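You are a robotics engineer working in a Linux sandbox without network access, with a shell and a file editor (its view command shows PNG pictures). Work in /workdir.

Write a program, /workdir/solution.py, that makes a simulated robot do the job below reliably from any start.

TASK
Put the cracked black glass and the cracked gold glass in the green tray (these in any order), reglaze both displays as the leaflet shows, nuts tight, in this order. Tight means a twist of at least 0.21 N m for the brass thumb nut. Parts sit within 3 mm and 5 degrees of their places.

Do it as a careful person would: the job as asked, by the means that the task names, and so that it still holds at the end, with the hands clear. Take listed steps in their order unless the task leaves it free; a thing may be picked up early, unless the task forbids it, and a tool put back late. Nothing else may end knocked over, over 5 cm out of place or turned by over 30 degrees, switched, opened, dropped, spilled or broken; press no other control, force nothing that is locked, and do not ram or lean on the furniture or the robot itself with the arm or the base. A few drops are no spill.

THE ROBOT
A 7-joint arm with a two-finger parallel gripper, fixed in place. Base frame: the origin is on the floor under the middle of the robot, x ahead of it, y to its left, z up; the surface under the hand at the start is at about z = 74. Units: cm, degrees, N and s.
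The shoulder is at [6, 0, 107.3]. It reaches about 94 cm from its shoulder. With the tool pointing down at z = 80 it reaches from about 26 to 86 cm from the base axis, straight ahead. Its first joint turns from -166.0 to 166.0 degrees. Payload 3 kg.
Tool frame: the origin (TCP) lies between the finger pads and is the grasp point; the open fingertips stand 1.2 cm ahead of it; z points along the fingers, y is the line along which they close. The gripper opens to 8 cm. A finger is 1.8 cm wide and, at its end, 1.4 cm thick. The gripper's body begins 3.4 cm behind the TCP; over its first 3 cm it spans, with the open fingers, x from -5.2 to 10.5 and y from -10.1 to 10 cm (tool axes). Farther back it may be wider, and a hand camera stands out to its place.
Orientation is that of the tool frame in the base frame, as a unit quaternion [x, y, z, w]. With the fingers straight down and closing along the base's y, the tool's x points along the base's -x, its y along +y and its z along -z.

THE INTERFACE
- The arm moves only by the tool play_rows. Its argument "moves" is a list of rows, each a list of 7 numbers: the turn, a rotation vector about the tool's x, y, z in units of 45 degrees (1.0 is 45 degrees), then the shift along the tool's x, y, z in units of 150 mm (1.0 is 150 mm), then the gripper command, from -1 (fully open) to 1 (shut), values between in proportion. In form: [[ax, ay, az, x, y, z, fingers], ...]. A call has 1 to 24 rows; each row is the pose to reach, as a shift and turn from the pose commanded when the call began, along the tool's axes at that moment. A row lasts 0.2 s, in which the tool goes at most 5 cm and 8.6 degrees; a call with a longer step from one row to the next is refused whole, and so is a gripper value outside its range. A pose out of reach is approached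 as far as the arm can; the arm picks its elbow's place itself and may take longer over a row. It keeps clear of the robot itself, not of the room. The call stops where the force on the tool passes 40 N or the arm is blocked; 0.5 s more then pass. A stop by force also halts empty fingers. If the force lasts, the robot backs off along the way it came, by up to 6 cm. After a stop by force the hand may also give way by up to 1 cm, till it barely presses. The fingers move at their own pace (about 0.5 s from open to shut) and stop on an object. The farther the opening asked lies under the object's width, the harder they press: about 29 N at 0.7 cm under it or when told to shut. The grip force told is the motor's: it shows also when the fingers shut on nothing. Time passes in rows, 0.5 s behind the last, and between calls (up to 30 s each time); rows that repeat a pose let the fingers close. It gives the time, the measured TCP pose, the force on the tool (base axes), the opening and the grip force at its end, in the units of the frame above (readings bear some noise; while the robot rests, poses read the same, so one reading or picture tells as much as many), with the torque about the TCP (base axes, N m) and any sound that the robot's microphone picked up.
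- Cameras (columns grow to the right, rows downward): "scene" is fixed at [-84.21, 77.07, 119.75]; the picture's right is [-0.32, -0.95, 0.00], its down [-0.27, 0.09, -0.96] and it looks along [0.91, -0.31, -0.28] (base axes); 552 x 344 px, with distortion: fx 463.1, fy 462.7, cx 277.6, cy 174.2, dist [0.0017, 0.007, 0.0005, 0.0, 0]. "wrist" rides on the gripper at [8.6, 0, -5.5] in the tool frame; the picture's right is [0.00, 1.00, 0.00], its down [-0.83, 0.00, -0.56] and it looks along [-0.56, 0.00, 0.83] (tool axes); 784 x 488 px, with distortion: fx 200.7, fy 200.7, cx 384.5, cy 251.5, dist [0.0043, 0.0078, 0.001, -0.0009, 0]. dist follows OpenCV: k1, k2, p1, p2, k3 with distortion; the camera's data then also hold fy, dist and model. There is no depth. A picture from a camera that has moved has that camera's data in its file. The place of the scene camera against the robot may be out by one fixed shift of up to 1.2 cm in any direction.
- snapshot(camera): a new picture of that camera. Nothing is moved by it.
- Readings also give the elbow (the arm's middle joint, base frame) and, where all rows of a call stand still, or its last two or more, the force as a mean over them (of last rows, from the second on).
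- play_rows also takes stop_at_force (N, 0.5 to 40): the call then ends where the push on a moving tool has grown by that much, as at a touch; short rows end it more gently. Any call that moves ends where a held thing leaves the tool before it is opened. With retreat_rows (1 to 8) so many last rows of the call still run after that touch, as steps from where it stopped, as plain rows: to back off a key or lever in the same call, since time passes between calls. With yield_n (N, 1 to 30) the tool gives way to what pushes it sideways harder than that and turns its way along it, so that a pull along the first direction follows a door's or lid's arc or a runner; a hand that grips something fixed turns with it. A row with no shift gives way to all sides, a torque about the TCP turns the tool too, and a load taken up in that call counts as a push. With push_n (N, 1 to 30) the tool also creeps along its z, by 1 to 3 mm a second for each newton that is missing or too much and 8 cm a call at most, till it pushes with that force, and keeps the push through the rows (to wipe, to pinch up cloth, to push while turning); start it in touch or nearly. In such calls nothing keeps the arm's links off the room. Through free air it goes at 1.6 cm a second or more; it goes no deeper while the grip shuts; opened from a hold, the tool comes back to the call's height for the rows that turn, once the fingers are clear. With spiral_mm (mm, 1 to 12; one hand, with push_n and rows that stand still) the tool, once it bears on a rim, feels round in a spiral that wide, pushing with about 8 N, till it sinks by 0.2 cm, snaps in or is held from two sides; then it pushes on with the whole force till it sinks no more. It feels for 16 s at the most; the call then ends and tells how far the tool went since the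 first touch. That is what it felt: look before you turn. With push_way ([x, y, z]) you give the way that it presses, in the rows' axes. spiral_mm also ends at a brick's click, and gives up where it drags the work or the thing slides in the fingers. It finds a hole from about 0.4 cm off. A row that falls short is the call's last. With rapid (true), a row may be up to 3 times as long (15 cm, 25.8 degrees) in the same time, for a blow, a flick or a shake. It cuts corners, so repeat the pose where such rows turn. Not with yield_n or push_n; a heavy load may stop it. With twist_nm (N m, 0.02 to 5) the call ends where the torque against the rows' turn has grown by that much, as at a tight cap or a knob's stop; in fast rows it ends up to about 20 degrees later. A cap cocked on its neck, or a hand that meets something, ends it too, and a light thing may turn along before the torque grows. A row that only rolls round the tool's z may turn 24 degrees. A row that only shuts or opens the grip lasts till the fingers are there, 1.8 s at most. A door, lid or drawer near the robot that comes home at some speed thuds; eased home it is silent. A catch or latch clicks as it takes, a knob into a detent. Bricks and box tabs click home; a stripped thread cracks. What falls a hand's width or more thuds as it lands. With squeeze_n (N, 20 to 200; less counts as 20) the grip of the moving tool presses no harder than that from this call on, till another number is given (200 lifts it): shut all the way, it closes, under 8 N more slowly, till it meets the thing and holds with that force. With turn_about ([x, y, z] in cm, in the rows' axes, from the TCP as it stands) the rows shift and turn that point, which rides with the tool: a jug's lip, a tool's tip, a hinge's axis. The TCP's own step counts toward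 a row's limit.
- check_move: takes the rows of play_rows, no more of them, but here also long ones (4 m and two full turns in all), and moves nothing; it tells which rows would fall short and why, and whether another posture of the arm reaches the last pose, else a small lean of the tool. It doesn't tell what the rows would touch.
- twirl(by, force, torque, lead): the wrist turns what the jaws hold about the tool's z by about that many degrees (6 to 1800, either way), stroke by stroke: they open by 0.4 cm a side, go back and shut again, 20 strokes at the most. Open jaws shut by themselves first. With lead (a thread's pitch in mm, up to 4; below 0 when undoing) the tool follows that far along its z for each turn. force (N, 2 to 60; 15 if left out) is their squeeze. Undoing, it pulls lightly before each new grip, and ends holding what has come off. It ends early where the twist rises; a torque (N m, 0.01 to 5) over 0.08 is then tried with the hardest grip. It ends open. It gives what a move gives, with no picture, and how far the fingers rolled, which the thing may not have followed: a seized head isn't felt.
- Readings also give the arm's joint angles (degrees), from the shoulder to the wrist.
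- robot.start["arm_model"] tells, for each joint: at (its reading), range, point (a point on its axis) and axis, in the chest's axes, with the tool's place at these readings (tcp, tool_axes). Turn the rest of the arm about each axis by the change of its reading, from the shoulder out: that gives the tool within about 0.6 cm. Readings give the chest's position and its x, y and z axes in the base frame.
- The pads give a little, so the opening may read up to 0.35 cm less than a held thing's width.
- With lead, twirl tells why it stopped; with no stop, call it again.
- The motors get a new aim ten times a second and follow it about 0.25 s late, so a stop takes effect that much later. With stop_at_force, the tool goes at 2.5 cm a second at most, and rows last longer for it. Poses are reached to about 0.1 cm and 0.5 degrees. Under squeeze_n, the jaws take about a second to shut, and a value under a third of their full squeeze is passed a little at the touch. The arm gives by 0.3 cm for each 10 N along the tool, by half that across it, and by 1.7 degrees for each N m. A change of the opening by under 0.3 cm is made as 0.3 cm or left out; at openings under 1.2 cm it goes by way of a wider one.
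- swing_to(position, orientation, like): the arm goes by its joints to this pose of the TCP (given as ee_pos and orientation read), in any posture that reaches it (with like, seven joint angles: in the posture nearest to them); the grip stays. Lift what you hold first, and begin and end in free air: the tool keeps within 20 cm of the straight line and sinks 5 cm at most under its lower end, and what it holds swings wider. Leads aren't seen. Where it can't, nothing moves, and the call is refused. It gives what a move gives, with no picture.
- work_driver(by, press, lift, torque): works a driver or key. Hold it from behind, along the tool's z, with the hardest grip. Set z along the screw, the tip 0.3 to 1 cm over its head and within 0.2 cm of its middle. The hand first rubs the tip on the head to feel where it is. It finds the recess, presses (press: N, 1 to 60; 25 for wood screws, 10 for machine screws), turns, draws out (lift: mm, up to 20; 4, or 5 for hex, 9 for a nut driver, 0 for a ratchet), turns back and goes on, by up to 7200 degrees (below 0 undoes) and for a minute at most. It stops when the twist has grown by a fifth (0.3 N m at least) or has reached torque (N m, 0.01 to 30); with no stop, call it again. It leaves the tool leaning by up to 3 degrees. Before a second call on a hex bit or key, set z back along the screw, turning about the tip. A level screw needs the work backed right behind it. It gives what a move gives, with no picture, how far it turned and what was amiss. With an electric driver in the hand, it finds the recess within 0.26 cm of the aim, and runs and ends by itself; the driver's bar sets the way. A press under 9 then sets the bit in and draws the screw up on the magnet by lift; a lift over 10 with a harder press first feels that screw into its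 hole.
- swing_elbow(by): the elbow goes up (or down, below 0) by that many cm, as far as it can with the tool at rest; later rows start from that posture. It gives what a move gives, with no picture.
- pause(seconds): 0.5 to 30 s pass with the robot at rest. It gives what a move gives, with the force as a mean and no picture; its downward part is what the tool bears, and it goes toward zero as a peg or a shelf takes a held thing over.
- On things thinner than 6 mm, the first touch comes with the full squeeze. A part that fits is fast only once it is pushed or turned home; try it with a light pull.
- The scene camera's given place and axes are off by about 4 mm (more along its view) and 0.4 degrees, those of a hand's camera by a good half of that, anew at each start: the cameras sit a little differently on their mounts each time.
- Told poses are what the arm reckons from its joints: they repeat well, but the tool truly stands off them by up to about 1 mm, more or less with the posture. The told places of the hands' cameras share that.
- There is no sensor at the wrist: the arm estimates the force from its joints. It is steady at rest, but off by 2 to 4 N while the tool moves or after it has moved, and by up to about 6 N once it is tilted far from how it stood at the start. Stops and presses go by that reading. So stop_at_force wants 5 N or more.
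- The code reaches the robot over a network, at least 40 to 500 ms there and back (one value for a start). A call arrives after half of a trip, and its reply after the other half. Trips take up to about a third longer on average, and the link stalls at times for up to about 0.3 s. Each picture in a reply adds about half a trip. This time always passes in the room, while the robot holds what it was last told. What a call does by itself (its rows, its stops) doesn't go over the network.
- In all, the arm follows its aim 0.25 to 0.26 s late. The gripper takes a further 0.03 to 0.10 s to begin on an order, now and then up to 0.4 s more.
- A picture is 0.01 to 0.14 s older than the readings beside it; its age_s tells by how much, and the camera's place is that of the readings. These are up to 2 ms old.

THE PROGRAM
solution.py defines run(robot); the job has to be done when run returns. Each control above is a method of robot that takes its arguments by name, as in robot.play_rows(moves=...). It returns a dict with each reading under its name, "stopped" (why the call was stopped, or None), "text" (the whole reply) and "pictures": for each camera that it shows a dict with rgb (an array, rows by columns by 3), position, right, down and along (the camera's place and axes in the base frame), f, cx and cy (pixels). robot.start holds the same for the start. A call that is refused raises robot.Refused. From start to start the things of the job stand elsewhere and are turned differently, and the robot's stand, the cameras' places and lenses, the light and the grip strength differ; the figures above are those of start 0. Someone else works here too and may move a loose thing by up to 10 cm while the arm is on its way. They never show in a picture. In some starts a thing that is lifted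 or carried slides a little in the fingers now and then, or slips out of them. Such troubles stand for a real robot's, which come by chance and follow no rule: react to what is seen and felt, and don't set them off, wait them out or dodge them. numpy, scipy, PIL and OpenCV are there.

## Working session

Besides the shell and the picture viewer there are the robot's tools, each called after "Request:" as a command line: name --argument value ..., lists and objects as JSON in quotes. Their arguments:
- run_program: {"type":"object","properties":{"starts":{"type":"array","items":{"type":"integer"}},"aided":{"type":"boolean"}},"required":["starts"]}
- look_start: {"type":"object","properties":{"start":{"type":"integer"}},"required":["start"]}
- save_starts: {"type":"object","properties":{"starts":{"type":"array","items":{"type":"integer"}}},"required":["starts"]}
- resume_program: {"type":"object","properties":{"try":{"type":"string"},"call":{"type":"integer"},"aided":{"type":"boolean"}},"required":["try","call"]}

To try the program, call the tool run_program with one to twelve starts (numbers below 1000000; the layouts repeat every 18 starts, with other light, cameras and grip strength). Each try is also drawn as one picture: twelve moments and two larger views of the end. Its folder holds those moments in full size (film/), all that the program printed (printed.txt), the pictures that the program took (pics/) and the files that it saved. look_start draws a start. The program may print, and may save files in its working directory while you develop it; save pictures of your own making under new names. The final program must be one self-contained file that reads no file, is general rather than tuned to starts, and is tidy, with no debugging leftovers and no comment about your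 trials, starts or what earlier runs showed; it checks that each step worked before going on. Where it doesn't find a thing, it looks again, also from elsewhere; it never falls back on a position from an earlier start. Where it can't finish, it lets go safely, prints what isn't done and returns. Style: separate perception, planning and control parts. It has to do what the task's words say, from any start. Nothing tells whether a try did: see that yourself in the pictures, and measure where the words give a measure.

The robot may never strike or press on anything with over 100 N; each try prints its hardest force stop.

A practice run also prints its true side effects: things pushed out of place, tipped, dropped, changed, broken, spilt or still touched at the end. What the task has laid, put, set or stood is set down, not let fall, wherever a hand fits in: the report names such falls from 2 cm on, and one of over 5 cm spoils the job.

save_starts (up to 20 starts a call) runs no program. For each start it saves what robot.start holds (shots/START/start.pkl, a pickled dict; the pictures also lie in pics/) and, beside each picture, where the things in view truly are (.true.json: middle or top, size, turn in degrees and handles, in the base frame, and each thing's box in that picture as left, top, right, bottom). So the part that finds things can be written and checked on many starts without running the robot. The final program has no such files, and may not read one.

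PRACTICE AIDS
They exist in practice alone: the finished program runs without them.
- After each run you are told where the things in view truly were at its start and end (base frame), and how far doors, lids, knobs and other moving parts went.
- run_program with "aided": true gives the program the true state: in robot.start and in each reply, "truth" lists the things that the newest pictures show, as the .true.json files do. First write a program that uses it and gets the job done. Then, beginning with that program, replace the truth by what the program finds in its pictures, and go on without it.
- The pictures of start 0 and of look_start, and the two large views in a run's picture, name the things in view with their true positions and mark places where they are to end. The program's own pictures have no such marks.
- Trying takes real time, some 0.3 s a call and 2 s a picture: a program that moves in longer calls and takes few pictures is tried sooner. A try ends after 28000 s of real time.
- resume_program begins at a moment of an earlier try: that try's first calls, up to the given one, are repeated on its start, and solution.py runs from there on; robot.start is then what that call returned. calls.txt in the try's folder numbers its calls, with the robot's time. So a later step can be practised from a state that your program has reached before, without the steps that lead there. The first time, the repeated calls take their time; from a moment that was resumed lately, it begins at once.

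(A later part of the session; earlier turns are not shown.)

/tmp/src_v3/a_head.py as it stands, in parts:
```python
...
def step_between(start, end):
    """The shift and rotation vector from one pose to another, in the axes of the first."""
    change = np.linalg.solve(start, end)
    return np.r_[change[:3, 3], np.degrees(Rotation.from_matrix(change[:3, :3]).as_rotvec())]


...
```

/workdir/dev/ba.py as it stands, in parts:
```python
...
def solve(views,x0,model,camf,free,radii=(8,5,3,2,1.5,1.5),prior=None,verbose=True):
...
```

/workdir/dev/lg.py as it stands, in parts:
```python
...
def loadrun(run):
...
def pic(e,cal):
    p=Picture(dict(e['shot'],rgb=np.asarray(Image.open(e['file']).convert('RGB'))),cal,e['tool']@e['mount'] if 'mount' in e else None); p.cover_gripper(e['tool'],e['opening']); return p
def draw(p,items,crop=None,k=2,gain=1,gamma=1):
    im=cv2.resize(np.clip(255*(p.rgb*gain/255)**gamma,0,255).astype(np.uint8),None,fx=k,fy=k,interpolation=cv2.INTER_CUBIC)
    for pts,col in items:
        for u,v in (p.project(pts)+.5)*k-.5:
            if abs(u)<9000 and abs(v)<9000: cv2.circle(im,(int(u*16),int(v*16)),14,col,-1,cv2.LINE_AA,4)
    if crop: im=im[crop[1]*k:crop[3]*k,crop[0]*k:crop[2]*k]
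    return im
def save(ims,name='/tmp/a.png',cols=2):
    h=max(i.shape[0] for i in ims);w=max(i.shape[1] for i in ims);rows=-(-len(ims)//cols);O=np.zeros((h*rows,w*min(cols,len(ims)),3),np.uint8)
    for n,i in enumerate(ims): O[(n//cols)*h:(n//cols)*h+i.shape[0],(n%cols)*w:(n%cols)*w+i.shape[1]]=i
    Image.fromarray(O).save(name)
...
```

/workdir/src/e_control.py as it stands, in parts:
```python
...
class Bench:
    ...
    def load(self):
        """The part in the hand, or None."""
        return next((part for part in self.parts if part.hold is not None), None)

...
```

```bash
cd /workdir && sed -n '/^clear press/,$p' runs/031_start308/trace.txt | cut -c1-170 | head -60; echo; tail -14 runs/031_start304/trace.txt | cut -c1-170; echo; tail -12 runs/031_start309/trace.txt | cut -c1-170
```

```text
clear press plate at (29.45 13.80 -2.15 y15.0 t-0.0,0.0) t=494.8 #315
  #318 refresh      (29.55 13.59 -1.98 y15.2 t-0.0,-0.1) m0.70 moved 0.23/0.2 err[0.05 0.07]
  grasp h90 [ 0.  -0.   1.5] lean 0 open 4.2
  #325 refresh      (29.56 13.56 -1.96 y15.1 t0.0,-0.0) m0.60 moved 0.05/0.1 err[0.04 0.03]
  #329 measure_hold (0.04 0.14 5.84 y0.1 t-0.2,0.5) m0.52 moved 0.01/0.2 err[-0.03  0.01] hold[-0.03  0.    2.63]
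  #332 measure_hold (-0.05 -0.01 3.91 y-0.3 t0.1,0.1) m0.54 moved 0.02/0.3 err[ 0.   -0.02] hold[-0.04  0.01  2.61]
  #337 STOP lower<_lower<place: in row 9: the force on the tool changed by as much as was aske F=[-0.9, -1.5, -4.8] w=2.8
  #338 SPIRAL z80.16 t537.1 stopped in row 3: it sank and bears again, or is held from two sides; the commanded pose is now the measured one ['the tool went since the fir
  #339 measure_hold (-0.06 -0.05 1.50 y-0.1 t0.0,0.2) m0.69 moved 0.03/0.5 err[-0.03 -0.05] hold[-0.01  0.    2.6 ]
  #342 check        (-0.10 0.01 1.44 y-0.1 t-0.2,-0.1) m0.82 moved 0.07/0.3 err[-0.02  0.03]
  locate bonding mould
  #346 locate       (0.03 -0.01 -0.04 y0.0 t0.1,-0.0) m0.71 moved 0.05/0.1 err[0.06 0.02]
   same
brass thumb nut at (22.15 -0.48 -2.06 y24.1 t-0.0,0.0) t=545.7 #346
  #349 refresh      (22.21 -0.56 -2.02 y24.6 t-0.0,0.0) m1.00 moved 0.10/0.5 err[0.05 0.05]
  grasp h60 [ 0.   -0.    0.25] lean 0 open 4.3
  #356 refresh      (22.19 -0.57 -2.00 y25.0 t0.0,-0.0) m0.90 moved 0.02/0.4 err[0.03 0.05]
  #359 STOP travel<go_to<carry: in row 10: the held thing left the tool; the commanded pose is F=[-1.6, 0.9, 0.1] w=2.09
  put_back holding=False
  LOOK_FOR brass thumb nut #359
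   found (21.85 -3.82 -2.53 y2.2 t-0.8,2.0)
  locate bonding mould
  #367 locate       (0.02 0.00 -0.06 y0.1 t0.1,-0.1) m0.68 moved 0.06/0.2 err[0.06 0.03]
   same
  #370 refresh      (21.86 -3.85 -2.50 y3.6 t-1.9,1.4) m0.67 moved 0.05/1.9 err[-0.02  0.07]
  grasp h15 [-0.02 -0.01  0.73] lean 0 open 4.3
  #377 refresh      (21.81 -3.84 -2.45 y4.8 t-1.6,2.3) m0.59 moved 0.07/1.6 err[-0.05  0.11]
  #381 measure_hold (9.78 0.13 6.05 y90.0 t0.5,-3.7) m0.59 moved 0.46/3.8 err[0.05 0.12] hold[-0.12 -0.01  1.47]
  #384 measure_hold (9.78 -0.01 4.01 y90.0 t-0.4,0.7) m0.53 moved 0.02/1.1 err[0.06 0.02] hold[-0.1  -0.01  1.48]
  #390 measure_hold (9.84 -0.03 3.17 y91.0 t-0.2,1.0) m0.58 moved 0.01/1.3 err[-0.02  0.07] hold[-0.08 -0.01  1.49]
  #393 check        (9.84 -0.16 3.15 y91.1 t-0.4,1.6) m0.27 moved 0.13/0.6 err[-0.11 -0.03]
  #395 check        (9.84 -0.19 3.19 y91.1 t0.0,1.4) m0.24 moved 0.17/0.5 err[-0.13 -0.05]
  put_back holding=False
  LOOK_FOR brass thumb nut #395
   found (9.83 -0.00 1.67 y5.8 t-1.0,-0.1)
  locate bonding mould
  #403 locate       (0.01 0.01 -0.04 y0.1 t0.1,-0.0) m0.72 moved 0.04/0.1 err[0.05 0.05]
   same
  locate bonding mould
  #407 locate       (0.01 0.00 -0.06 y0.1 t0.1,-0.0) m0.70 moved 0.06/0.2 err[0.06 0.04]
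   same
brass thumb nut at (30.32 0.91 -2.03 y5.9 t-0.0,0.0) t=637.2 #407
  #410 refresh      (30.39 0.87 -2.00 y6.2 t-0.0,-0.0) m1.00 moved 0.09/0.3 err[0.05 0.07]
  grasp h-0 [0.   0.   0.25] lean 0 open 4.3
  #417 refresh      (30.38 0.86 -1.98 y6.7 t0.0,-0.0) m0.91 moved 0.02/0.5 err[0.03 0.07]
  #423 measure_hold (-9.78 0.05 5.71 y119.1 t-0.3,0.7) m0.81 moved 0.01/1.0 err[-0.04 -0.  ] hold[0.07 0.   1.43]
  #426 measure_hold (-9.75 -0.07 3.88 y119.5 t-0.0,1.7) m0.86 moved 0.03/1.8 err[ 0.   -0.01] hold[0.1  0.   1.44]
  #432 measure_hold (-9.77 -0.04 3.11 y119.0 t-0.3,0.1) m0.88 moved 0.01/1.1 err[0.01 0.03] hold[0.11 0.   1.45]
  #435 check        (-9.85 0.02 2.95 y119.1 t-0.1,0.5) m1.00 moved 0.22/0.4 err[-0.    0.12]
  locate bonding mould
  #440 locate       (-0.01 -0.01 -0.06 y0.0 t0.1,-0.0) m0.65 moved 0.06/0.1 err[0.04 0.04]
   same
  #448 gap -0.09 (9.80 -0.01 2.16 y-0.2 t0.0,0.0)
  locate bonding mould
  #453 locate       (0.01 -0.00 -0.03 y0.0 t0.1,0.0) m0.69 moved 0.03/0.1 err[0.05 0.04]
   same
  #461 gap 0.74 (-9.80 -0.02 2.99 y4.6 t0.1,-0.1)
  #462 twirl 900 rolled 900.0 strokes 6 z80.39 q7 99.7 t779.0 
  #472 gap 0.48 (-9.81 -0.03 2.73 y17.2 t0.1,-0.1)
  #473 twirl 900 rolled 900.0 strokes 6 z80.0 q7 99.6 t851.2 

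  #205 check        (0.00 6.36 0.04 y179.9 t-0.9,0.9) m0.70 moved 0.07/1.6 err[ 0.02 -0.  ]
new white glass at (20.07 -12.76 0.55 y13.9 t0.0,0.0) t=303.7 #205
  #208 refresh      (20.09 -12.81 0.46 y13.9 t0.1,-0.0) m0.98 moved 0.07/0.1 err[-0.02  0.04]
  grasp h90 [ 0.    2.   -0.75] lean 0 open 7.2
  #215 refresh      (20.08 -12.81 0.46 y13.8 t0.1,0.0) m0.89 moved 0.05/0.1 err[-0.03  0.04]
  #218 STOP travel<go_to<carry: in row 8: the held thing left the tool; the commanded pose is  F=[-0.3, 1.0, -1.5] w=5.04
  put_back holding=False
  LOOK_FOR new white glass #218
   found (14.86 -7.54 -1.06 y-17.9 t0.4,-20.9)
  locate bonding mould
  #226 locate       (-0.01 0.02 -0.04 y0.1 t0.1,0.0) m0.71 moved 0.04/0.1 err[0.03 0.02]
   same
  put_back holding=False
real 374s cpu 20s pictures 71

   found (-20.93 -13.54 0.48 y4.4 t-0.0,0.0)
  LOOK_FOR bare display #88
   found (-30.13 -14.24 0.46 y4.4 t-0.0,0.0)
bare display at (-20.93 -13.54 0.48 y4.4 t-0.0,0.0) t=188.1 #92
  #94 refresh      (-20.96 -13.53 0.50 y4.4 t0.0,0.0) m0.88 moved 0.04/0.1 err[-0.04 -0.03]
  grasp h90 [ 0.    2.   -0.75] lean 0 open 6.8
  #101 refresh      (-20.95 -13.54 0.51 y4.4 t0.0,-0.0) m0.83 moved 0.02/0.1 err[-0.04 -0.05]
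  #104 STOP travel<go_to<carry: in row 11: the held thing left the tool; the commanded pose is F=[-1.8, 0.7, -1.1] w=4.6
  put_back holding=False
  LOOK_FOR bare display #104
  put_back holding=False
real 279s cpu 28s pictures 48
```

```bash
cd /workdir && sed -n '/^new white glass/,/^orange/p' runs/031_start311/trace.txt | cut -c1-150 | grep -v "STOP lower" | head -100; cat dev/lg.py dev/fl.py
```

```text
new white glass at (20.24 -6.39 0.46 y-15.5 t-0.0,-0.1) t=367.7 #206
  #209 refresh      (20.27 -6.43 0.48 y-15.4 t0.1,0.0) m0.95 moved 0.05/0.1 err[0.01 0.09]
  grasp h90 [ 0.    2.   -0.75] lean 0 open 7.2
  #216 refresh      (20.26 -6.42 0.46 y-15.5 t0.1,0.0) m0.90 moved 0.04/0.1 err[0.  0.1]
  #221 measure_hold (4.24 -0.08 3.44 y0.4 t0.1,0.1) m0.88 moved 0.01/0.0 err[-0.06  0.1 ] hold[2.02 0.   0.47]
  #224 measure_hold (4.19 0.05 1.76 y0.4 t0.1,0.1) m0.95 moved 0.01/0.1 err[-0.01  0.13] hold[2.02 0.   0.48]
  #230 measure_hold (4.21 0.10 1.37 y0.6 t0.7,0.0) m0.97 moved 0.02/0.5 err[-0.05  0.05] hold[2.02 0.   0.49]
  #233 measure_hold (4.19 -0.02 1.72 y0.7 t0.3,-0.0) m0.96 moved 0.00/0.2 err[-0.05  0.08] hold[2.02 0.   0.49]
  #239 measure_hold (4.28 0.12 1.32 y0.6 t1.6,0.2) m0.97 moved 0.03/1.2 err[-0.09  0.12] hold[2.01 0.   0.53]
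  #242 measure_hold (4.21 -0.02 1.72 y0.6 t0.2,0.0) m0.96 moved 0.01/0.1 err[-0.04  0.06] hold[2.02 0.   0.53]
  #248 measure_hold (4.20 -0.08 1.11 y0.3 t-3.0,0.1) m0.97 moved 0.10/2.4 err[-0.09  0.03] hold[ 2.01 -0.    0.43]
  #251 measure_hold (4.35 -0.08 1.79 y0.2 t-0.1,0.1) m0.94 moved 0.00/0.1 err[-0.08  0.12] hold[ 2.02 -0.    0.43]
  #257 measure_hold (4.29 0.01 1.42 y0.2 t0.3,0.1) m0.97 moved 0.01/0.4 err[-0.06  0.13] hold[ 2.01 -0.01  0.44]
  #260 measure_hold (4.15 0.01 1.77 y0.2 t0.2,0.3) m0.97 moved 0.01/0.2 err[-0.06  0.02] hold[ 2.01 -0.01  0.44]
  #266 measure_hold (4.13 0.01 1.46 y0.4 t-0.0,0.1) m0.96 moved 0.01/0.3 err[-0.08  0.04] hold[ 2.01 -0.    0.43]
  #269 measure_hold (4.21 0.04 1.71 y0.4 t-0.1,0.1) m0.96 moved 0.00/0.1 err[-0.1   0.11] hold[ 2.01 -0.01  0.43]
  #275 measure_hold (4.20 0.16 1.29 y0.4 t1.7,-0.1) m0.87 moved 0.03/1.0 err[-0.03  0.1 ] hold[ 2.01 -0.    0.46]
  #278 measure_hold (4.23 -0.12 1.74 y0.4 t0.2,-0.0) m0.91 moved 0.00/0.1 err[0.   0.07] hold[ 2.02 -0.    0.46]
  #284 measure_hold (4.13 -0.12 1.45 y0.4 t-0.1,-0.2) m0.91 moved 0.01/0.1 err[-0.07  0.05] hold[ 2.02 -0.    0.45]
  #287 measure_hold (4.33 -0.01 1.80 y0.4 t-0.0,0.5) m0.94 moved 0.01/0.1 err[-0.05  0.09] hold[ 2.02 -0.    0.46]
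  #293 measure_hold (4.28 0.04 1.19 y0.4 t2.6,0.3) m0.97 moved 0.04/1.8 err[-0.05  0.05] hold[ 2.02 -0.01  0.5 ]
  #296 measure_hold (4.06 -0.15 1.87 y0.1 t-0.0,-0.1) m0.95 moved 0.01/0.2 err[-0.04  0.08] hold[ 2.02 -0.    0.5 ]
  #302 measure_hold (4.19 -0.21 1.45 y0.4 t-0.1,0.3) m0.97 moved 0.01/0.2 err[0.01 0.04] hold[ 2.02 -0.01  0.49]
  put_back holding=True
  LOOK_FOR new white glass #308
   found (20.26 -6.45 0.45 y-15.1 t0.0,-0.0)
  locate bonding mould
  #316 locate       (0.00 0.00 -0.05 y-0.0 t-0.0,-0.0) m0.71 moved 0.05/0.0 err[-0.    0.15]
   same
  #319 refresh      (20.25 -6.46 0.47 y-15.2 t0.1,-0.0) m0.94 moved 0.04/0.1 err[-0.02  0.08]
  grasp h90 [ 0.    2.   -0.75] lean 0 open 7.2
  #326 refresh      (20.25 -6.46 0.44 y-15.3 t0.0,0.0) m0.90 moved 0.06/0.0 err[-0.03  0.08]
  #329 STOP travel<go_to<carry: in row 5: the held thing left the tool; the commanded pose is  F=[0.3, 0.2, 0.7] w=5.0
  put_back holding=False
  LOOK_FOR new white glass #329
   found (20.44 -6.49 0.47 y-14.5 t0.0,0.0)
  locate bonding mould
  #337 locate       (0.02 -0.02 -0.05 y-0.0 t0.1,0.0) m0.70 moved 0.06/0.1 err[-0.01  0.12]
   same
  #340 refresh      (20.44 -6.49 0.48 y-14.5 t0.1,-0.0) m0.94 moved 0.02/0.1 err[-0.02  0.12]
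  grasp h90 [ 0.    2.   -0.75] lean 0 open 7.2
  #347 refresh      (20.45 -6.49 0.45 y-14.5 t0.0,-0.0) m0.90 moved 0.06/0.1 err[-0.01  0.11]
  #350 STOP travel<go_to<carry: in row 5: the held thing left the tool; the commanded pose is  F=[0.1, 0.7, 0.5] w=5.0
  put_back holding=False
  LOOK_FOR new white glass #350
   found (20.87 -6.58 0.47 y-14.5 t0.0,0.0)
  locate bonding mould
  #358 locate       (0.00 -0.01 -0.04 y-0.0 t0.1,0.0) m0.70 moved 0.04/0.1 err[-0.01  0.14]
   same
  #361 refresh      (20.90 -6.58 0.46 y-14.5 t0.1,-0.0) m0.94 moved 0.04/0.1 err[-0.05  0.13]
  grasp h90 [ 0.    2.   -0.75] lean 0 open 7.2
  #368 refresh      (20.88 -6.58 0.46 y-14.6 t0.1,0.0) m0.91 moved 0.05/0.1 err[-0.07  0.15]
  #373 measure_hold (4.21 -0.07 3.28 y0.7 t2.6,0.5) m0.79 moved 0.14/2.6 err[-0.08  0.03] hold[ 1.97 -0.01  0.61]
  #376 measure_hold (4.18 0.02 1.77 y0.2 t0.3,-0.1) m0.96 moved 0.01/0.2 err[-0.03  0.12] hold[ 1.97 -0.01  0.6 ]
  #382 measure_hold (4.27 -0.02 0.81 y0.2 t0.3,-0.2) m0.93 moved 0.01/0.1 err[-0.1   0.12] hold[ 1.96 -0.01  0.6 ]
  #385 check        (4.28 -0.01 0.79 y0.2 t0.3,-0.1) m0.96 moved 0.02/0.1 err[-0.09  0.12]
new white glass at (29.11 -8.85 0.50 y-15.5 t-0.0,0.1) t=647.0 #385
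  #388 refresh      (29.12 -8.88 0.45 y-15.4 t0.0,0.0) m0.93 moved 0.06/0.1 err[-0.05  0.1 ]
  grasp h90 [-0.    2.   -0.75] lean 0 open 7.2
  #395 refresh      (29.13 -8.89 0.46 y-15.3 t0.0,-0.0) m0.87 moved 0.05/0.1 err[-0.05  0.09]
  #400 measure_hold (-4.19 -0.05 3.47 y0.2 t0.0,0.0) m0.83 moved 0.03/0.2 err[-0.11  0.07] hold[ 1.97 -0.01  0.46]
  #403 measure_hold (-4.26 0.07 1.71 y0.2 t-0.0,0.1) m0.97 moved 0.01/0.2 err[-0.08  0.11] hold[ 1.96 -0.01  0.46]
  #409 measure_hold (-4.26 0.13 1.34 y0.0 t1.5,0.1) m0.97 moved 0.03/1.1 err[-0.03  0.05] hold[ 1.96 -0.01  0.49]
  #412 measure_hold (-4.14 -0.06 1.73 y0.2 t-0.1,-0.1) m0.97 moved 0.01/0.0 err[-0.08  0.03] hold[ 1.96 -0.01  0.49]
  #418 measure_hold (-4.28 0.01 1.33 y0.4 t0.9,0.2) m0.97 moved 0.02/0.8 err[-0.03  0.07] hold[ 1.96 -0.    0.5 ]
  #421 measure_hold (-4.15 -0.02 1.78 y0.4 t0.2,0.5) m0.96 moved 0.00/0.1 err[-0.07  0.06] hold[ 1.96 -0.01  0.5 ]
  #427 measure_hold (-4.15 0.01 1.21 y0.1 t-2.5,-0.0) m0.93 moved 0.09/2.1 err[-0.04  0.08] hold[ 1.96 -0.01  0.41]
  #430 measure_hold (-4.18 0.03 1.76 y0.6 t-0.1,0.2) m0.97 moved 0.00/0.1 err[-0.05  0.02] hold[ 1.96 -0.01  0.42]
  #436 measure_hold (-4.08 0.04 1.21 y0.3 t-2.3,-0.7) m0.92 moved 0.07/1.8 err[-0.07  0.05] hold[ 1.96 -0.01  0.34]
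  #439 measure_hold (-4.30 0.06 1.76 y0.3 t-0.1,0.1) m0.97 moved 0.00/0.2 err[-0.02  0.13] hold[ 1.96 -0.01  0.35]
  #445 measure_hold (-4.37 0.22 1.48 y0.3 t0.0,-0.6) m0.99 moved 0.01/0.2 err[-0.05  0.09] hold[ 1.96 -0.    0.34]
  #448 measure_hold (-4.24 0.13 1.81 y0.3 t-0.3,0.2) m0.98 moved 0.01/0.4 err[-0.03  0.03] hold[ 1.96 -0.01  0.34]
  #454 measure_hold (-4.30 0.20 1.44 y0.2 t-0.0,0.0) m0.98 moved 0.02/0.2 err[-0.12  0.13] hold[ 1.96 -0.01  0.33]
  #457 measure_hold (-4.21 -0.03 1.76 y0.2 t-0.1,0.1) m0.99 moved 0.00/0.1 err[-0.11  0.1 ] hold[ 1.96 -0.01  0.33]
  #463 measure_hold (-4.23 0.09 1.33 y0.1 t1.4,0.4) m0.90 moved 0.02/0.9 err[-0.04  0.1 ] hold[ 1.95 -0.01  0.34]
  #466 measure_hold (-4.20 0.09 1.71 y0.1 t0.1,0.1) m0.95 moved 0.01/0.1 err[-0.02  0.08] hold[ 1.97 -0.01  0.35]
  #472 measure_hold (-4.18 0.21 1.24 y0.0 t2.1,0.1) m0.99 moved 0.04/1.7 err[-0.02  0.05] hold[ 1.95 -0.01  0.39]
  #475 measure_hold (-4.27 -0.10 1.78 y0.0 t0.2,0.1) m0.98 moved 0.01/0.0 err[-0.1   0.09] hold[ 1.96 -0.01  0.39]
  #481 measure_hold (-4.27 -0.03 1.40 y0.3 t0.4,0.2) m0.99 moved 0.00/0.1 err[-0.06  0.04] hold[ 1.96 -0.01  0.39]
  put_back holding=True
  LOOK_FOR new white glass #487
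   found (29.15 -8.86 0.50 y-15.5 t-0.0,-0.0)
  locate bonding mould
  #495 locate       (0.01 -0.01 -0.03 y0.0 t-0.0,0.0) m0.69 moved 0.03/0.1 err[-0.01  0.14]
   same
  #498 refresh      (29.16 -8.87 0.46 y-15.7 t0.1,-0.0) m0.92 moved 0.05/0.2 err[-0.01  0.08]
  grasp h90 [-0.    2.   -0.75] lean 0 open 7.2
  #505 refresh      (29.17 -8.87 0.47 y-15.6 t0.1,-0.0) m0.86 moved 0.04/0.1 err[-0.01  0.07]
  #510 measure_hold (-4.18 -0.01 3.52 y0.4 t-0.1,0.1) m0.84 moved 0.03/0.1 err[-0.08  0.09] hold[ 1.97 -0.01  0.48]
  #513 measure_hold (-4.17 -0.02 1.69 y0.9 t0.2,-0.3) m0.95 moved 0.01/0.1 err[-0.08  0.08] hold[ 1.96 -0.01  0.48]
  #519 measure_hold (-4.19 0.04 0.84 y0.5 t-0.2,-0.1) m0.88 moved 0.02/0.0 err[-0.05  0.03] hold[ 1.95 -0.01  0.48]
  #522 check        (-4.20 0.01 0.79 y0.5 t0.3,0.1) m0.98 moved 0.03/0.5 err[-0.08  0.02]
orange press pad at (-40.09 -8.62 0.44 y173.8 t0.0,0.0) t=859.8 #522
import pickle,glob,json,sys,time
from PIL import Image
exec(''.join(open(f).read() for f in sorted(glob.glob('/workdir/src/[a-f]_*.py'))))
np.set_printoptions(precision=2,suppress=True,linewidth=170)
def loadrun(run):
    d=glob.glob(f'/workdir/runs/{run}*')[0]
    L=pickle.load(open(d+'/log.pkl','rb')); cal=Calibration(); M=None
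    fs=sorted((f for f in glob.glob(d+'/pics/*_wrist.png')),key=lambda f:int(f.split('/')[-1].split('_')[0]))
    E=[e for e in L if isinstance(e,dict)]; fs=fs[-len(E):]
    for e in L:
        if not isinstance(e,dict): M,cal.values=e[0],e[1].copy()
    for e,f in zip(E,fs): e['file']=f
    return M,cal,E
def pic(e,cal):
    p=Picture(dict(e['shot'],rgb=np.asarray(Image.open(e['file']).convert('RGB'))),cal,e['tool']@e['mount'] if 'mount' in e else None); p.cover_gripper(e['tool'],e['opening']); return p
def draw(p,items,crop=None,k=2,gain=1,gamma=1):
    im=cv2.resize(np.clip(255*(p.rgb*gain/255)**gamma,0,255).astype(np.uint8),None,fx=k,fy=k,interpolation=cv2.INTER_CUBIC)
    for pts,col in items:
        for u,v in (p.project(pts)+.5)*k-.5:
            if abs(u)<9000 and abs(v)<9000: cv2.circle(im,(int(u*16),int(v*16)),14,col,-1,cv2.LINE_AA,4)
    if crop: im=im[crop[1]*k:crop[3]*k,crop[0]*k:crop[2]*k]
    return im
def save(ims,name='/tmp/a.png',cols=2):
    h=max(i.shape[0] for i in ims);w=max(i.shape[1] for i in ims);rows=-(-len(ims)//cols);O=np.zeros((h*rows,w*min(cols,len(ims)),3),np.uint8)
    for n,i in enumerate(ims): O[(n//cols)*h:(n//cols)*h+i.shape[0],(n%cols)*w:(n%cols)*w+i.shape[1]]=i
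    Image.fromarray(O).save(name)
def true(e,name,near=None):
    L=[pose(*t['centre'][:2],t['foot_top_z'][0],t['yaw']+180*('guide bar' in name)) for t in e['truth'] if t['name']==name]
    return L if near is None else min(L,key=lambda P:apart(P,near))
def overlay(p,kind,P,crop=None,k=2,gamma=.75):
    m=find_edges(p,kind.edges,P,1.5); pts=transform(P,m[0]); e=np.full(len(pts),9.); e[m[3]]=misfit(p,P,m)
    if crop is None:
        px=p.project(transform(P,kind.edges[:,:3])); a=np.clip(px.min(0)-15,0,[784,488]).astype(int); b=np.clip(px.max(0)+15,0,[784,488]).astype(int); crop=(*a,*b)
    return draw(p,[(pts[abs(e)<.45],(0,255,0)),(pts[(abs(e)>=.45)&(abs(e)<.9)],(0,160,255)),(pts[abs(e)>=.9],(255,0,0))],crop,k,1,gamma)
def strip(ims,name='/tmp/a.png',width=1900):
    rows=[[]]
    for i in ims:
        if sum(j.shape[1] for j in rows[-1])+i.shape[1]>width and rows[-1]: rows.append([])
        rows[-1].append(i)
    O=np.zeros((sum(max(i.shape[0] for i in r) for r in rows),max(sum(i.shape[1] for i in r) for r in rows),3),np.uint8); y=0
    for r in rows:
        x=0
        for i in r: O[y:y+i.shape[0],x:x+i.shape[1]]=i; x+=i.shape[1]
        y+=max(i.shape[0] for i in r)
    Image.fromarray(O).save(name)
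exec(open('/workdir/dev/lg.py').read())
KINDS={k.name:k for k in (TRAY,GOLD_GLASS,BLACK_GLASS,DISPLAY,BAR,NEW_GLASS,PAD,PLATE,NUT)}
def falls(prefix):
    for d in sorted(glob.glob(f'/workdir/runs/{prefix}*')):
        try: S=pickle.load(open(d+'/states.pkl','rb'))
        except OSError: continue
        M,cal,E=loadrun(d.split('/')[-1])
        for st in S:
            es=[e for e in E if e['call']>st['call']][:4]
            name,guess,_=st['parts'][st['part']]
            T=[t for t in es[-1]['truth'] if t['name']==name and 'centre' in t]
            others=[p for i,(n,p,h) in enumerate(st['parts']) if n==name and i!=st['part']]
            if not T: continue
            t=min(T,key=lambda t: apart(pose(*t['centre']),guess)+30*any(np.linalg.norm(np.array(t['centre'])-o[:3,3]-[0,0,KINDS[name].size[2]/2])<.4 for o in others))
            yield dict(id=f'{d[-3:]}#{st["call"]}',st=st,es=es,cal=cal,kind=KINDS[name],guess=guess,truth=t,M=st['mould'])
def crop_at(p,xyz,r=70,k=1.5):
    u,v=p.project(np.array([xyz],float))[0].astype(int); u=np.clip(u,r,784-r); v=np.clip(v,r,488-r); return (u-r,v-r,u+r,v+r)
```

```bash
cd /workdir && cat > /tmp/mv.py <<'E'
exec(open('/workdir/dev/lg.py').read())
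for d in sorted(glob.glob('/workdir/runs/031_*')):
    M=pickle.load(open(d+'/moves.pkl','rb'))
    res=[];low=[];hops=[];n=0
    for i,(c,call,a,t,r,stop) in enumerate(M):
        if c=='settle':
            n+=1
            if i+1==len(M) or M[i+1][0]!='settle' or n==4: res.append(np.hypot(*(r-t)[:2,3])); hops.append(n); n=0
        if c=='lower' and not stop: low.append(np.hypot(*(r-t)[:2,3]))
    print(d[-3:],'settle res',np.percentile(res,[50,90,100]),'hops',np.bincount(hops),'lower',np.percentile(low,[50,90,100]))
M=pickle.load(open('/workdir/runs/031_start311/moves.pkl','rb'))
Mo,cal,E=loadrun('031_start311')
for c,call,a,t,r,stop in M:
    if 221<call<300:
        print(c,call,'target',(np.linalg.solve(Mo,t))[:3,3],'res',(Mo[:3,:3].T@(r-t)[:3,3]),step_between(t,r)[3:],'S' if stop else '')
E
python3 /tmp/mv.py
```

```text
300 settle res [0.04 0.07 0.09] hops [ 0  0  2  0 48] lower [0.04 0.07 0.1 ]
301 settle res [0.04 0.09 0.1 ] hops [ 0  0  0  0 16] lower [0.03 0.09 0.1 ]
302 settle res [0.04 0.07 0.09] hops [ 0  0  2  0 44] lower [0.04 0.07 0.12]
303 settle res [0.04 0.08 0.1 ] hops [ 0  0  1  2 41] lower [0.04 0.07 0.12]
304 settle res [0.04 0.07 0.12] hops [ 0  0  1  0 13] lower [0.05 0.06 0.07]
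305 settle res [0.04 0.08 0.11] hops [ 0  0  0  0 51] lower [0.05 0.08 0.11]
306 settle res [0.04 0.08 0.09] hops [ 0  0  1  0 44] lower [0.04 0.08 0.09]
307 settle res [0.04 0.07 0.09] hops [ 0  0  0  0 43] lower [0.04 0.06 0.1 ]
308 settle res [0.04 0.1  0.13] hops [ 0  0  0  0 48] lower [0.04 0.07 0.1 ]
309 settle res [0.04 0.1  0.1 ] hops [0 0 0 0 5] lower [0.05 0.08 0.08]
310 settle res [0.05 0.08 0.1 ] hops [ 0  1  0  0 41] lower [0.04 0.07 0.1 ]
311 settle res [0.04 0.08 0.11] hops [ 0  0  0  1 64] lower [0.04 0.08 0.09]
hover 223 target [4.18 2.01 2.23] res [-0.01  0.06  0.02] [-0.13 -0.1  -0.12] 
settle 225 target [4.18 2.   2.24] res [ 0.03 -0.04 -0.03] [ 0.08  0.28 -0.16] 
settle 226 target [4.18 2.   2.24] res [-0.    0.08  0.06] [-0.15 -0.07  0.35] 
settle 227 target [4.18 2.   2.24] res [-0.02 -0.08 -0.03] [-0.21 -0.22 -0.16] 
settle 228 target [4.18 2.   2.24] res [-0.01  0.04 -0.02] [ 0.57 -0.01 -0.16] 
lower 229 target [4.18 2.   1.32] res [0.01 0.11 0.56] [ 0.05 -0.24 -0.27] S
lift 231 target [4.19 2.11 2.56] res [-0.03  0.03 -0.  ] [-0.15  0.06  0.  ] 
hover 232 target [4.18 2.   2.24] res [-0.02  0.   -0.02] [ 0.18 -0.3  -0.43] 
settle 234 target [4.18 2.   2.24] res [0.08 0.03 0.05] [-0.15  0.41  0.17] 
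settle 235 target [4.18 2.   2.24] res [-0.04 -0.08 -0.04] [ 0.01 -0.26  0.22] 
settle 236 target [4.18 2.   2.24] res [-0.    0.06  0.  ] [0.24 0.08 0.22] 
settle 237 target [4.18 2.   2.24] res [-0.03 -0.03  0.  ] [-0.22  0.01 -0.29] 
lower 238 target [4.18 2.   1.33] res [0.07 0.13 0.53] [-0.15 -0.46 -0.29] S
lift 240 target [4.25 2.14 2.59] res [-0.01 -0.03  0.05] [ 0. -0.  0.] 
hover 241 target [4.19 1.95 2.23] res [-0.    0.06 -0.03] [ 0.08 -0.16 -0.3 ] 
settle 243 target [4.18 1.96 2.23] res [-0.   -0.06 -0.03] [-0.45  0.01  0.14] 
settle 244 target [4.18 1.96 2.23] res [-0.03  0.02 -0.01] [0.22 0.17 0.15] 
settle 245 target [4.18 1.96 2.23] res [ 0.   -0.01  0.03] [0.22 0.17 0.15] 
settle 246 target [4.18 1.96 2.23] res [ 0.05 -0.    0.02] [ 0.   -0.18 -0.32] 
lower 247 target [4.18 1.96 1.36] res [-0.   -0.    0.11] [-0.21  0.61  0.03] 
lift 249 target [4.18 1.95 2.41] res [-0.07  0.06 -0.13] [ 0.07 -0.47  0.11] 
hover 250 target [4.25 1.99 2.21] res [ 0.09 -0.07  0.05] [ 0.05 -0.01  0.08] 
settle 252 target [4.24 1.99 2.22] res [-0.05  0.03 -0.05] [-0.06  0.06  0.1 ] 
settle 253 target [4.24 1.99 2.22] res [ 0.01 -0.06  0.04] [-0.06  0.06  0.1 ] 
settle 254 target [4.24 1.99 2.22] res [-0.02  0.07 -0.04] [-0.02 -0.05 -0.41] 
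settle 255 target [4.24 1.99 2.22] res [ 0.04 -0.05  0.03] [-0.06  0.06  0.1 ] 
lower 256 target [4.24 1.99 1.36] res [0.03 0.02 0.53] [-0.06  0.06  0.1 ] S
lift 258 target [4.27 2.02 2.52] res [-0.01 -0.03 -0.07] [ 0. -0.  0.] 
hover 259 target [4.12 1.99 2.21] res [0.01 0.03 0.04] [-0.11 -0.3   0.08] 
settle 261 target [4.12 1.99 2.22] res [-0.03 -0.02  0.02] [0.37 0.01 0.04] 
settle 262 target [4.12 1.99 2.22] res [ 0.01  0.   -0.04] [0.03 0.23 0.08] 
settle 263 target [4.12 1.99 2.22] res [ 0.04 -0.02 -0.01] [-0.27 -0.26 -0.42] 
settle 264 target [4.12 1.99 2.22] res [-0.01 -0.01 -0.01] [0.03 0.23 0.04] 
lower 265 target [4.12 1.99 1.37] res [-0.02  0.02  0.54] [-0.23  0.25 -0.07] S
lift 267 target [4.1  2.02 2.51] res [ 0.01 -0.    0.02] [ 0.  0. -0.] 
hover 268 target [4.19 2.05 2.2 ] res [-0.   -0.   -0.04] [-0.07  0.02 -0.1 ] 
settle 270 target [4.18 2.05 2.21] res [ 0.01 -0.    0.02] [-0.14  0.06 -0.1 ] 
settle 271 target [4.18 2.05 2.21] res [-0.02 -0.    0.01] [ 0.25 -0.28  0.41] 
settle 272 target [4.18 2.05 2.21] res [ 0.01 -0.    0.  ] [-0.2  -0.09 -0.09] 
settle 273 target [4.18 2.05 2.21] res [-0.02  0.01  0.  ] [ 0.09  0.4  -0.1 ] 
lower 274 target [4.18 2.05 1.36] res [-0.01  0.11  0.44] [ 0.06 -0.73 -0.09] S
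lift 276 target [4.17 2.16 2.56] res [ 0.01 -0.04  0.01] [ 0. -0. -0.] 
hover 277 target [4.18 1.88 2.2 ] res [ 0.02  0.02 -0.  ] [ 0.09 -0.25 -0.1 ] 
settle 279 target [4.18 1.88 2.2 ] res [-0.07  0.03 -0.  ] [-0.26  0.38 -0.1 ] 
settle 280 target [4.18 1.88 2.2 ] res [ 0.06 -0.02 -0.02] [0.23 0.1  0.41] 
settle 281 target [4.18 1.88 2.2 ] res [0.03 0.01 0.06] [-0.06 -0.4  -0.1 ] 
settle 282 target [4.18 1.88 2.2 ] res [-0.07 -0.02 -0.02] [ 0.23  0.09 -0.1 ] 
lower 283 target [4.18 1.88 1.36] res [-0.08  0.02  0.53] [ 0.23  0.09 -0.1 ] S
lift 285 target [4.1  1.9  2.49] res [ 0.01  0.01 -0.02] [ 0. -0. -0.] 
hover 286 target [4.24 2.   2.2 ] res [0.07 0.01 0.05] [-0.58 -0.07 -0.11] 
settle 288 target [4.24 2.01 2.2 ] res [ 0.01 -0.05 -0.05] [ 0.01 -0.25  0.41] 
settle 289 target [4.24 2.01 2.2 ] res [-0.05  0.    0.03] [ 0.3   0.24 -0.1 ] 
settle 290 target [4.24 2.01 2.2 ] res [0.02 0.05 0.01] [ 0.01 -0.25 -0.1 ] 
settle 291 target [4.24 2.01 2.2 ] res [-0.04  0.02 -0.03] [-0.15  0.43 -0.1 ] 
lower 292 target [4.24 2.01 1.35] res [0.01 0.05 0.35] [ 0.02 -0.87 -0.09] 
lift 294 target [4.25 2.05 2.57] res [ 0.07 -0.08 -0.41] [-0.01  0.62 -0.  ] 
hover 295 target [4.13 1.84 2.18] res [-0.08  0.05  0.12] [-0.01  0.23  0.24] 
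settle 297 target [4.13 1.84 2.18] res [ 0.04 -0.02 -0.04] [ 0.1   0.02 -0.13] 
settle 298 target [4.13 1.84 2.18] res [ 0.04 -0.01 -0.05] [ 0.1   0.02 -0.13] 
settle 299 target [4.13 1.84 2.18] res [-0.06  0.05  0.05] [0.09 0.03 0.34] 
```

```bash
cd /workdir && cat > /tmp/mv.py <<'E'
exec(open('/workdir/dev/lg.py').read())
M=pickle.load(open('/workdir/runs/031_start311/moves.pkl','rb'))
Mo,cal,E=loadrun('031_start311')
C=M[0][2]
for c,call,a,t,r,stop in M:
    C=C@np.linalg.inv(a)@t
    if stop: C=r
    if 206<call<275:
        print(f'{c:7s}',call,'e',(Mo[:3,:3].T@(r-C)[:3,3]),step_between(C,r)[3:],'S' if stop else '')
E
python3 /tmp/mv.py; sed -n 225,232p runs/031_start311/calls.txt | cut -c1-300
```

```text
travel  207 e [ 0.02 -0.01 -0.1 ] [-0.17 -0.25 -0.16] 
travel  208 e [-0.04 -0.02 -0.15] [ 0.22 -0.17  0.03] 
pick    210 e [-0.02  0.01 -0.12] [-0.   -0.16  0.24] 
settle  211 e [ 0.01  0.01 -0.08] [-0.22 -0.15 -0.03] 
settle  212 e [ 0.   -0.01 -0.12] [-0.44 -0.15 -0.29] 
settle  213 e [-0.02 -0.01 -0.09] [ 0.03 -0.08 -0.08] 
settle  214 e [ 0.01  0.   -0.13] [-0.19 -0.07  0.13] 
lower   215 e [ 0.01  0.03 -0.11] [-0.44  0.04 -0.13] 
lift    218 e [-0.01  0.01 -0.1 ] [-0.1  -0.34 -0.13] 
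travel  219 e [-0.04 -0.02 -0.09] [0.09 0.01 0.28] 
travel  220 e [-0.   -0.08 -0.1 ] [ 0.   -0.08  0.17] 
hover   223 e [-0.01 -0.02 -0.08] [-0.13 -0.19  0.05] 
settle  225 e [ 0.02 -0.06 -0.11] [-0.05  0.09 -0.11] 
settle  226 e [ 0.02  0.02 -0.05] [-0.19  0.02  0.24] 
settle  227 e [-0.   -0.07 -0.08] [-0.4  -0.2   0.08] 
settle  228 e [-0.01 -0.02 -0.1 ] [ 0.17 -0.21 -0.09] 
lower   229 e [0. 0. 0.] [0. 0. 0.] S
lift    231 e [-0.03  0.03 -0.  ] [-0.15  0.06  0.  ] 
hover   232 e [-0.05  0.03 -0.02] [ 0.03 -0.24 -0.43] 
settle  234 e [0.03 0.06 0.03] [-0.11  0.18 -0.26] 
settle  235 e [-0.01 -0.02 -0.  ] [-0.1  -0.09 -0.04] 
settle  236 e [-0.01  0.03 -0.  ] [ 0.14 -0.01  0.18] 
settle  237 e [-0.05  0.   -0.  ] [-0.08 -0.   -0.11] 
lower   238 e [0. 0. 0.] [ 0. -0.  0.] S
lift    240 e [-0.01 -0.03  0.05] [-0.  0. -0.] 
hover   241 e [-0.02  0.03  0.02] [ 0.08 -0.16 -0.3 ] 
settle  243 e [-0.02 -0.03 -0.  ] [-0.38 -0.16 -0.17] 
settle  244 e [-0.05 -0.01 -0.01] [-0.15  0.01 -0.02] 
settle  245 e [-0.05 -0.02  0.02] [0.07 0.18 0.13] 
settle  246 e [ 0.01 -0.03  0.04] [ 0.07  0.   -0.19] 
lower   247 e [ 0.   -0.03  0.15] [-0.13  0.61 -0.15] 
lift    249 e [-0.06  0.03  0.02] [-0.06  0.14 -0.05] 
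hover   250 e [ 0.02 -0.03  0.07] [-0.02  0.13  0.04] 
settle  252 e [-0.02 -0.    0.02] [-0.08  0.19  0.14] 
settle  253 e [-0.01 -0.06  0.06] [-0.15  0.25  0.24] 
settle  254 e [-0.03  0.01  0.03] [-0.17  0.2  -0.18] 
settle  255 e [ 0.01 -0.04  0.06] [-0.23  0.26 -0.08] 
lower   256 e [0. 0. 0.] [ 0. -0.  0.] S
lift    258 e [-0.01 -0.03 -0.07] [-0. -0.  0.] 
hover   259 e [-0.01 -0.   -0.04] [-0.11 -0.3   0.08] 
settle  261 e [-0.04 -0.02 -0.01] [ 0.26 -0.3   0.12] 
settle  262 e [-0.03 -0.02 -0.05] [ 0.29 -0.06  0.2 ] 
settle  263 e [ 0.01 -0.04 -0.05] [ 0.03 -0.32 -0.22] 
settle  264 e [ 0.   -0.05 -0.06] [ 0.05 -0.09 -0.18] 
lower   265 e [0. 0. 0.] [ 0.  0. -0.] S
lift    267 e [ 0.01 -0.    0.02] [-0. -0. -0.] 
hover   268 e [ 0.01 -0.   -0.02] [-0.07  0.02 -0.1 ] 
settle  270 e [ 0.02 -0.   -0.  ] [-0.21  0.07 -0.19] 
settle  271 e [ 0.   -0.    0.01] [ 0.04 -0.21  0.22] 
settle  272 e [ 0.02 -0.    0.02] [-0.16 -0.3   0.13] 
settle  273 e [-0.    0.01  0.02] [-0.07  0.1   0.03] 
lower   274 e [0. 0. 0.] [ 0. -0. -0.] S
225 400.1 s play_rows
226 402.0 s play_rows
227 403.8 s play_rows
228 405.5 s play_rows
229 407.1 s play_rows
230 407.4 s snapshot
231 409.0 s play_rows
232 410.5 s play_rows
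```

```bash
cd /workdir && cat dev/exp6.py | head -50; cat > /tmp/v.py <<'E'
exec(open('/workdir/dev/lg.py').read())
ims=[]
for run,c in (('031_start304',218),('031_start309',104),('031_start301',235),('031_start308',359)):
    M,cal,E=loadrun(run)
    for e in [e for e in E if e['call']>c][:2]:
        ims.append(draw(pic(e,cal),[],None,1))
save(ims,cols=2)
E
python3 /tmp/v.py
```

```text
def run(robot):
    _S['robot'] = robot
    arm = Arm.__new__(Arm); arm.robot = robot; arm.reading = robot.start; arm.asked_opening = 4.3
    arm.kinematics = Kinematics.__new__(Kinematics); arm.kinematics.shoulder = np.array([6, 0, 107.3])
    M = pose(35.6849, 37.1933, 76.0629, -45.016)
    tq = lambda: arm.reading['ft_torque'][2]
    def rest(n, s=0.5):
        o = []
        for _ in range(n): arm.reading = robot.pause(seconds=s); o.append(tq())
        return np.array(o)
    def over(x):
        arm.set_opening(4.3); arm.lift(3.5); st = M @ pose(x); T = tool_pose(*st[:2, 3], M[2, 3] + 2.2 + .45 + 1.2, 0)
        T = tool_pose(*T[:3, 3], arm.kinematics.bearing(T) + 150); arm.move(raised(T, 3.5)); arm.settle(raised(T, .5)); arm.lower(T); return T
    def roll(a, step, **k):
        t = arm.tool; r = arm.play([t @ pose(yaw=b) for b in np.arange(step, a + .01, step)] + [t @ pose(yaw=a)] * 2, **k)
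        return r, step_between(t, arm.tool)[5]
    T = over(-9.8)
    note('noise', rest(8), rest(4, 3), arm.reading['text'].replace('\n', ' | ')[:600])
    for step in (3, 8):
        for th in (.05, .1, .15, .2, .25):
            arm.move(T @ pose(yaw=20)); arm.move(T); z = tq(); r, a = roll(60, step, twist_nm=th); note('free', step, th, bool(r), f'{a:.0f} {z:.2f} {tq():.2f}')
    for x in (-9.8, 9.8, -9.8):
        T = over(x)
        for stroke in range(2):
            arm.set_opening(4.3); arm.move(T); z = rest(3); arm.set_opening(0); out = []
            for k in range(30):
                t = T @ pose(yaw=4 * k + 4); arm.play([t] * 4); out.append(f'{tq()*100:.0f}/{arm.opening*100-280:.0f}')
            arm.set_opening(4.3); note('curve', x, z, *out, rest(3), f'{arm.reading["gripper_force"]}')
    for step in (3, 8):
        for th in (.2, .25, .3, .35, .4):
            arm.set_opening(4.3); arm.move(T); arm.set_opening(0); z = tq(); r, a = roll(66 if step == 3 else 120, step, twist_nm=th); note('tight', step, th, bool(r), f'{a:.0f} {z:.2f} {tq():.2f}')
    for th in (.2, .25, .3):
        arm.set_opening(4.3); arm.move(T); arm.reading = robot.twirl(by=120, force=60, torque=th, lead=1.0); note('twirl', th, arm.reading['stopped'], arm.reading.get('fingers rolled'), arm.reading['text'].replace('\n', ' | ')[-330:])
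    arm.set_opening(4.3); arm.lift(6)
```

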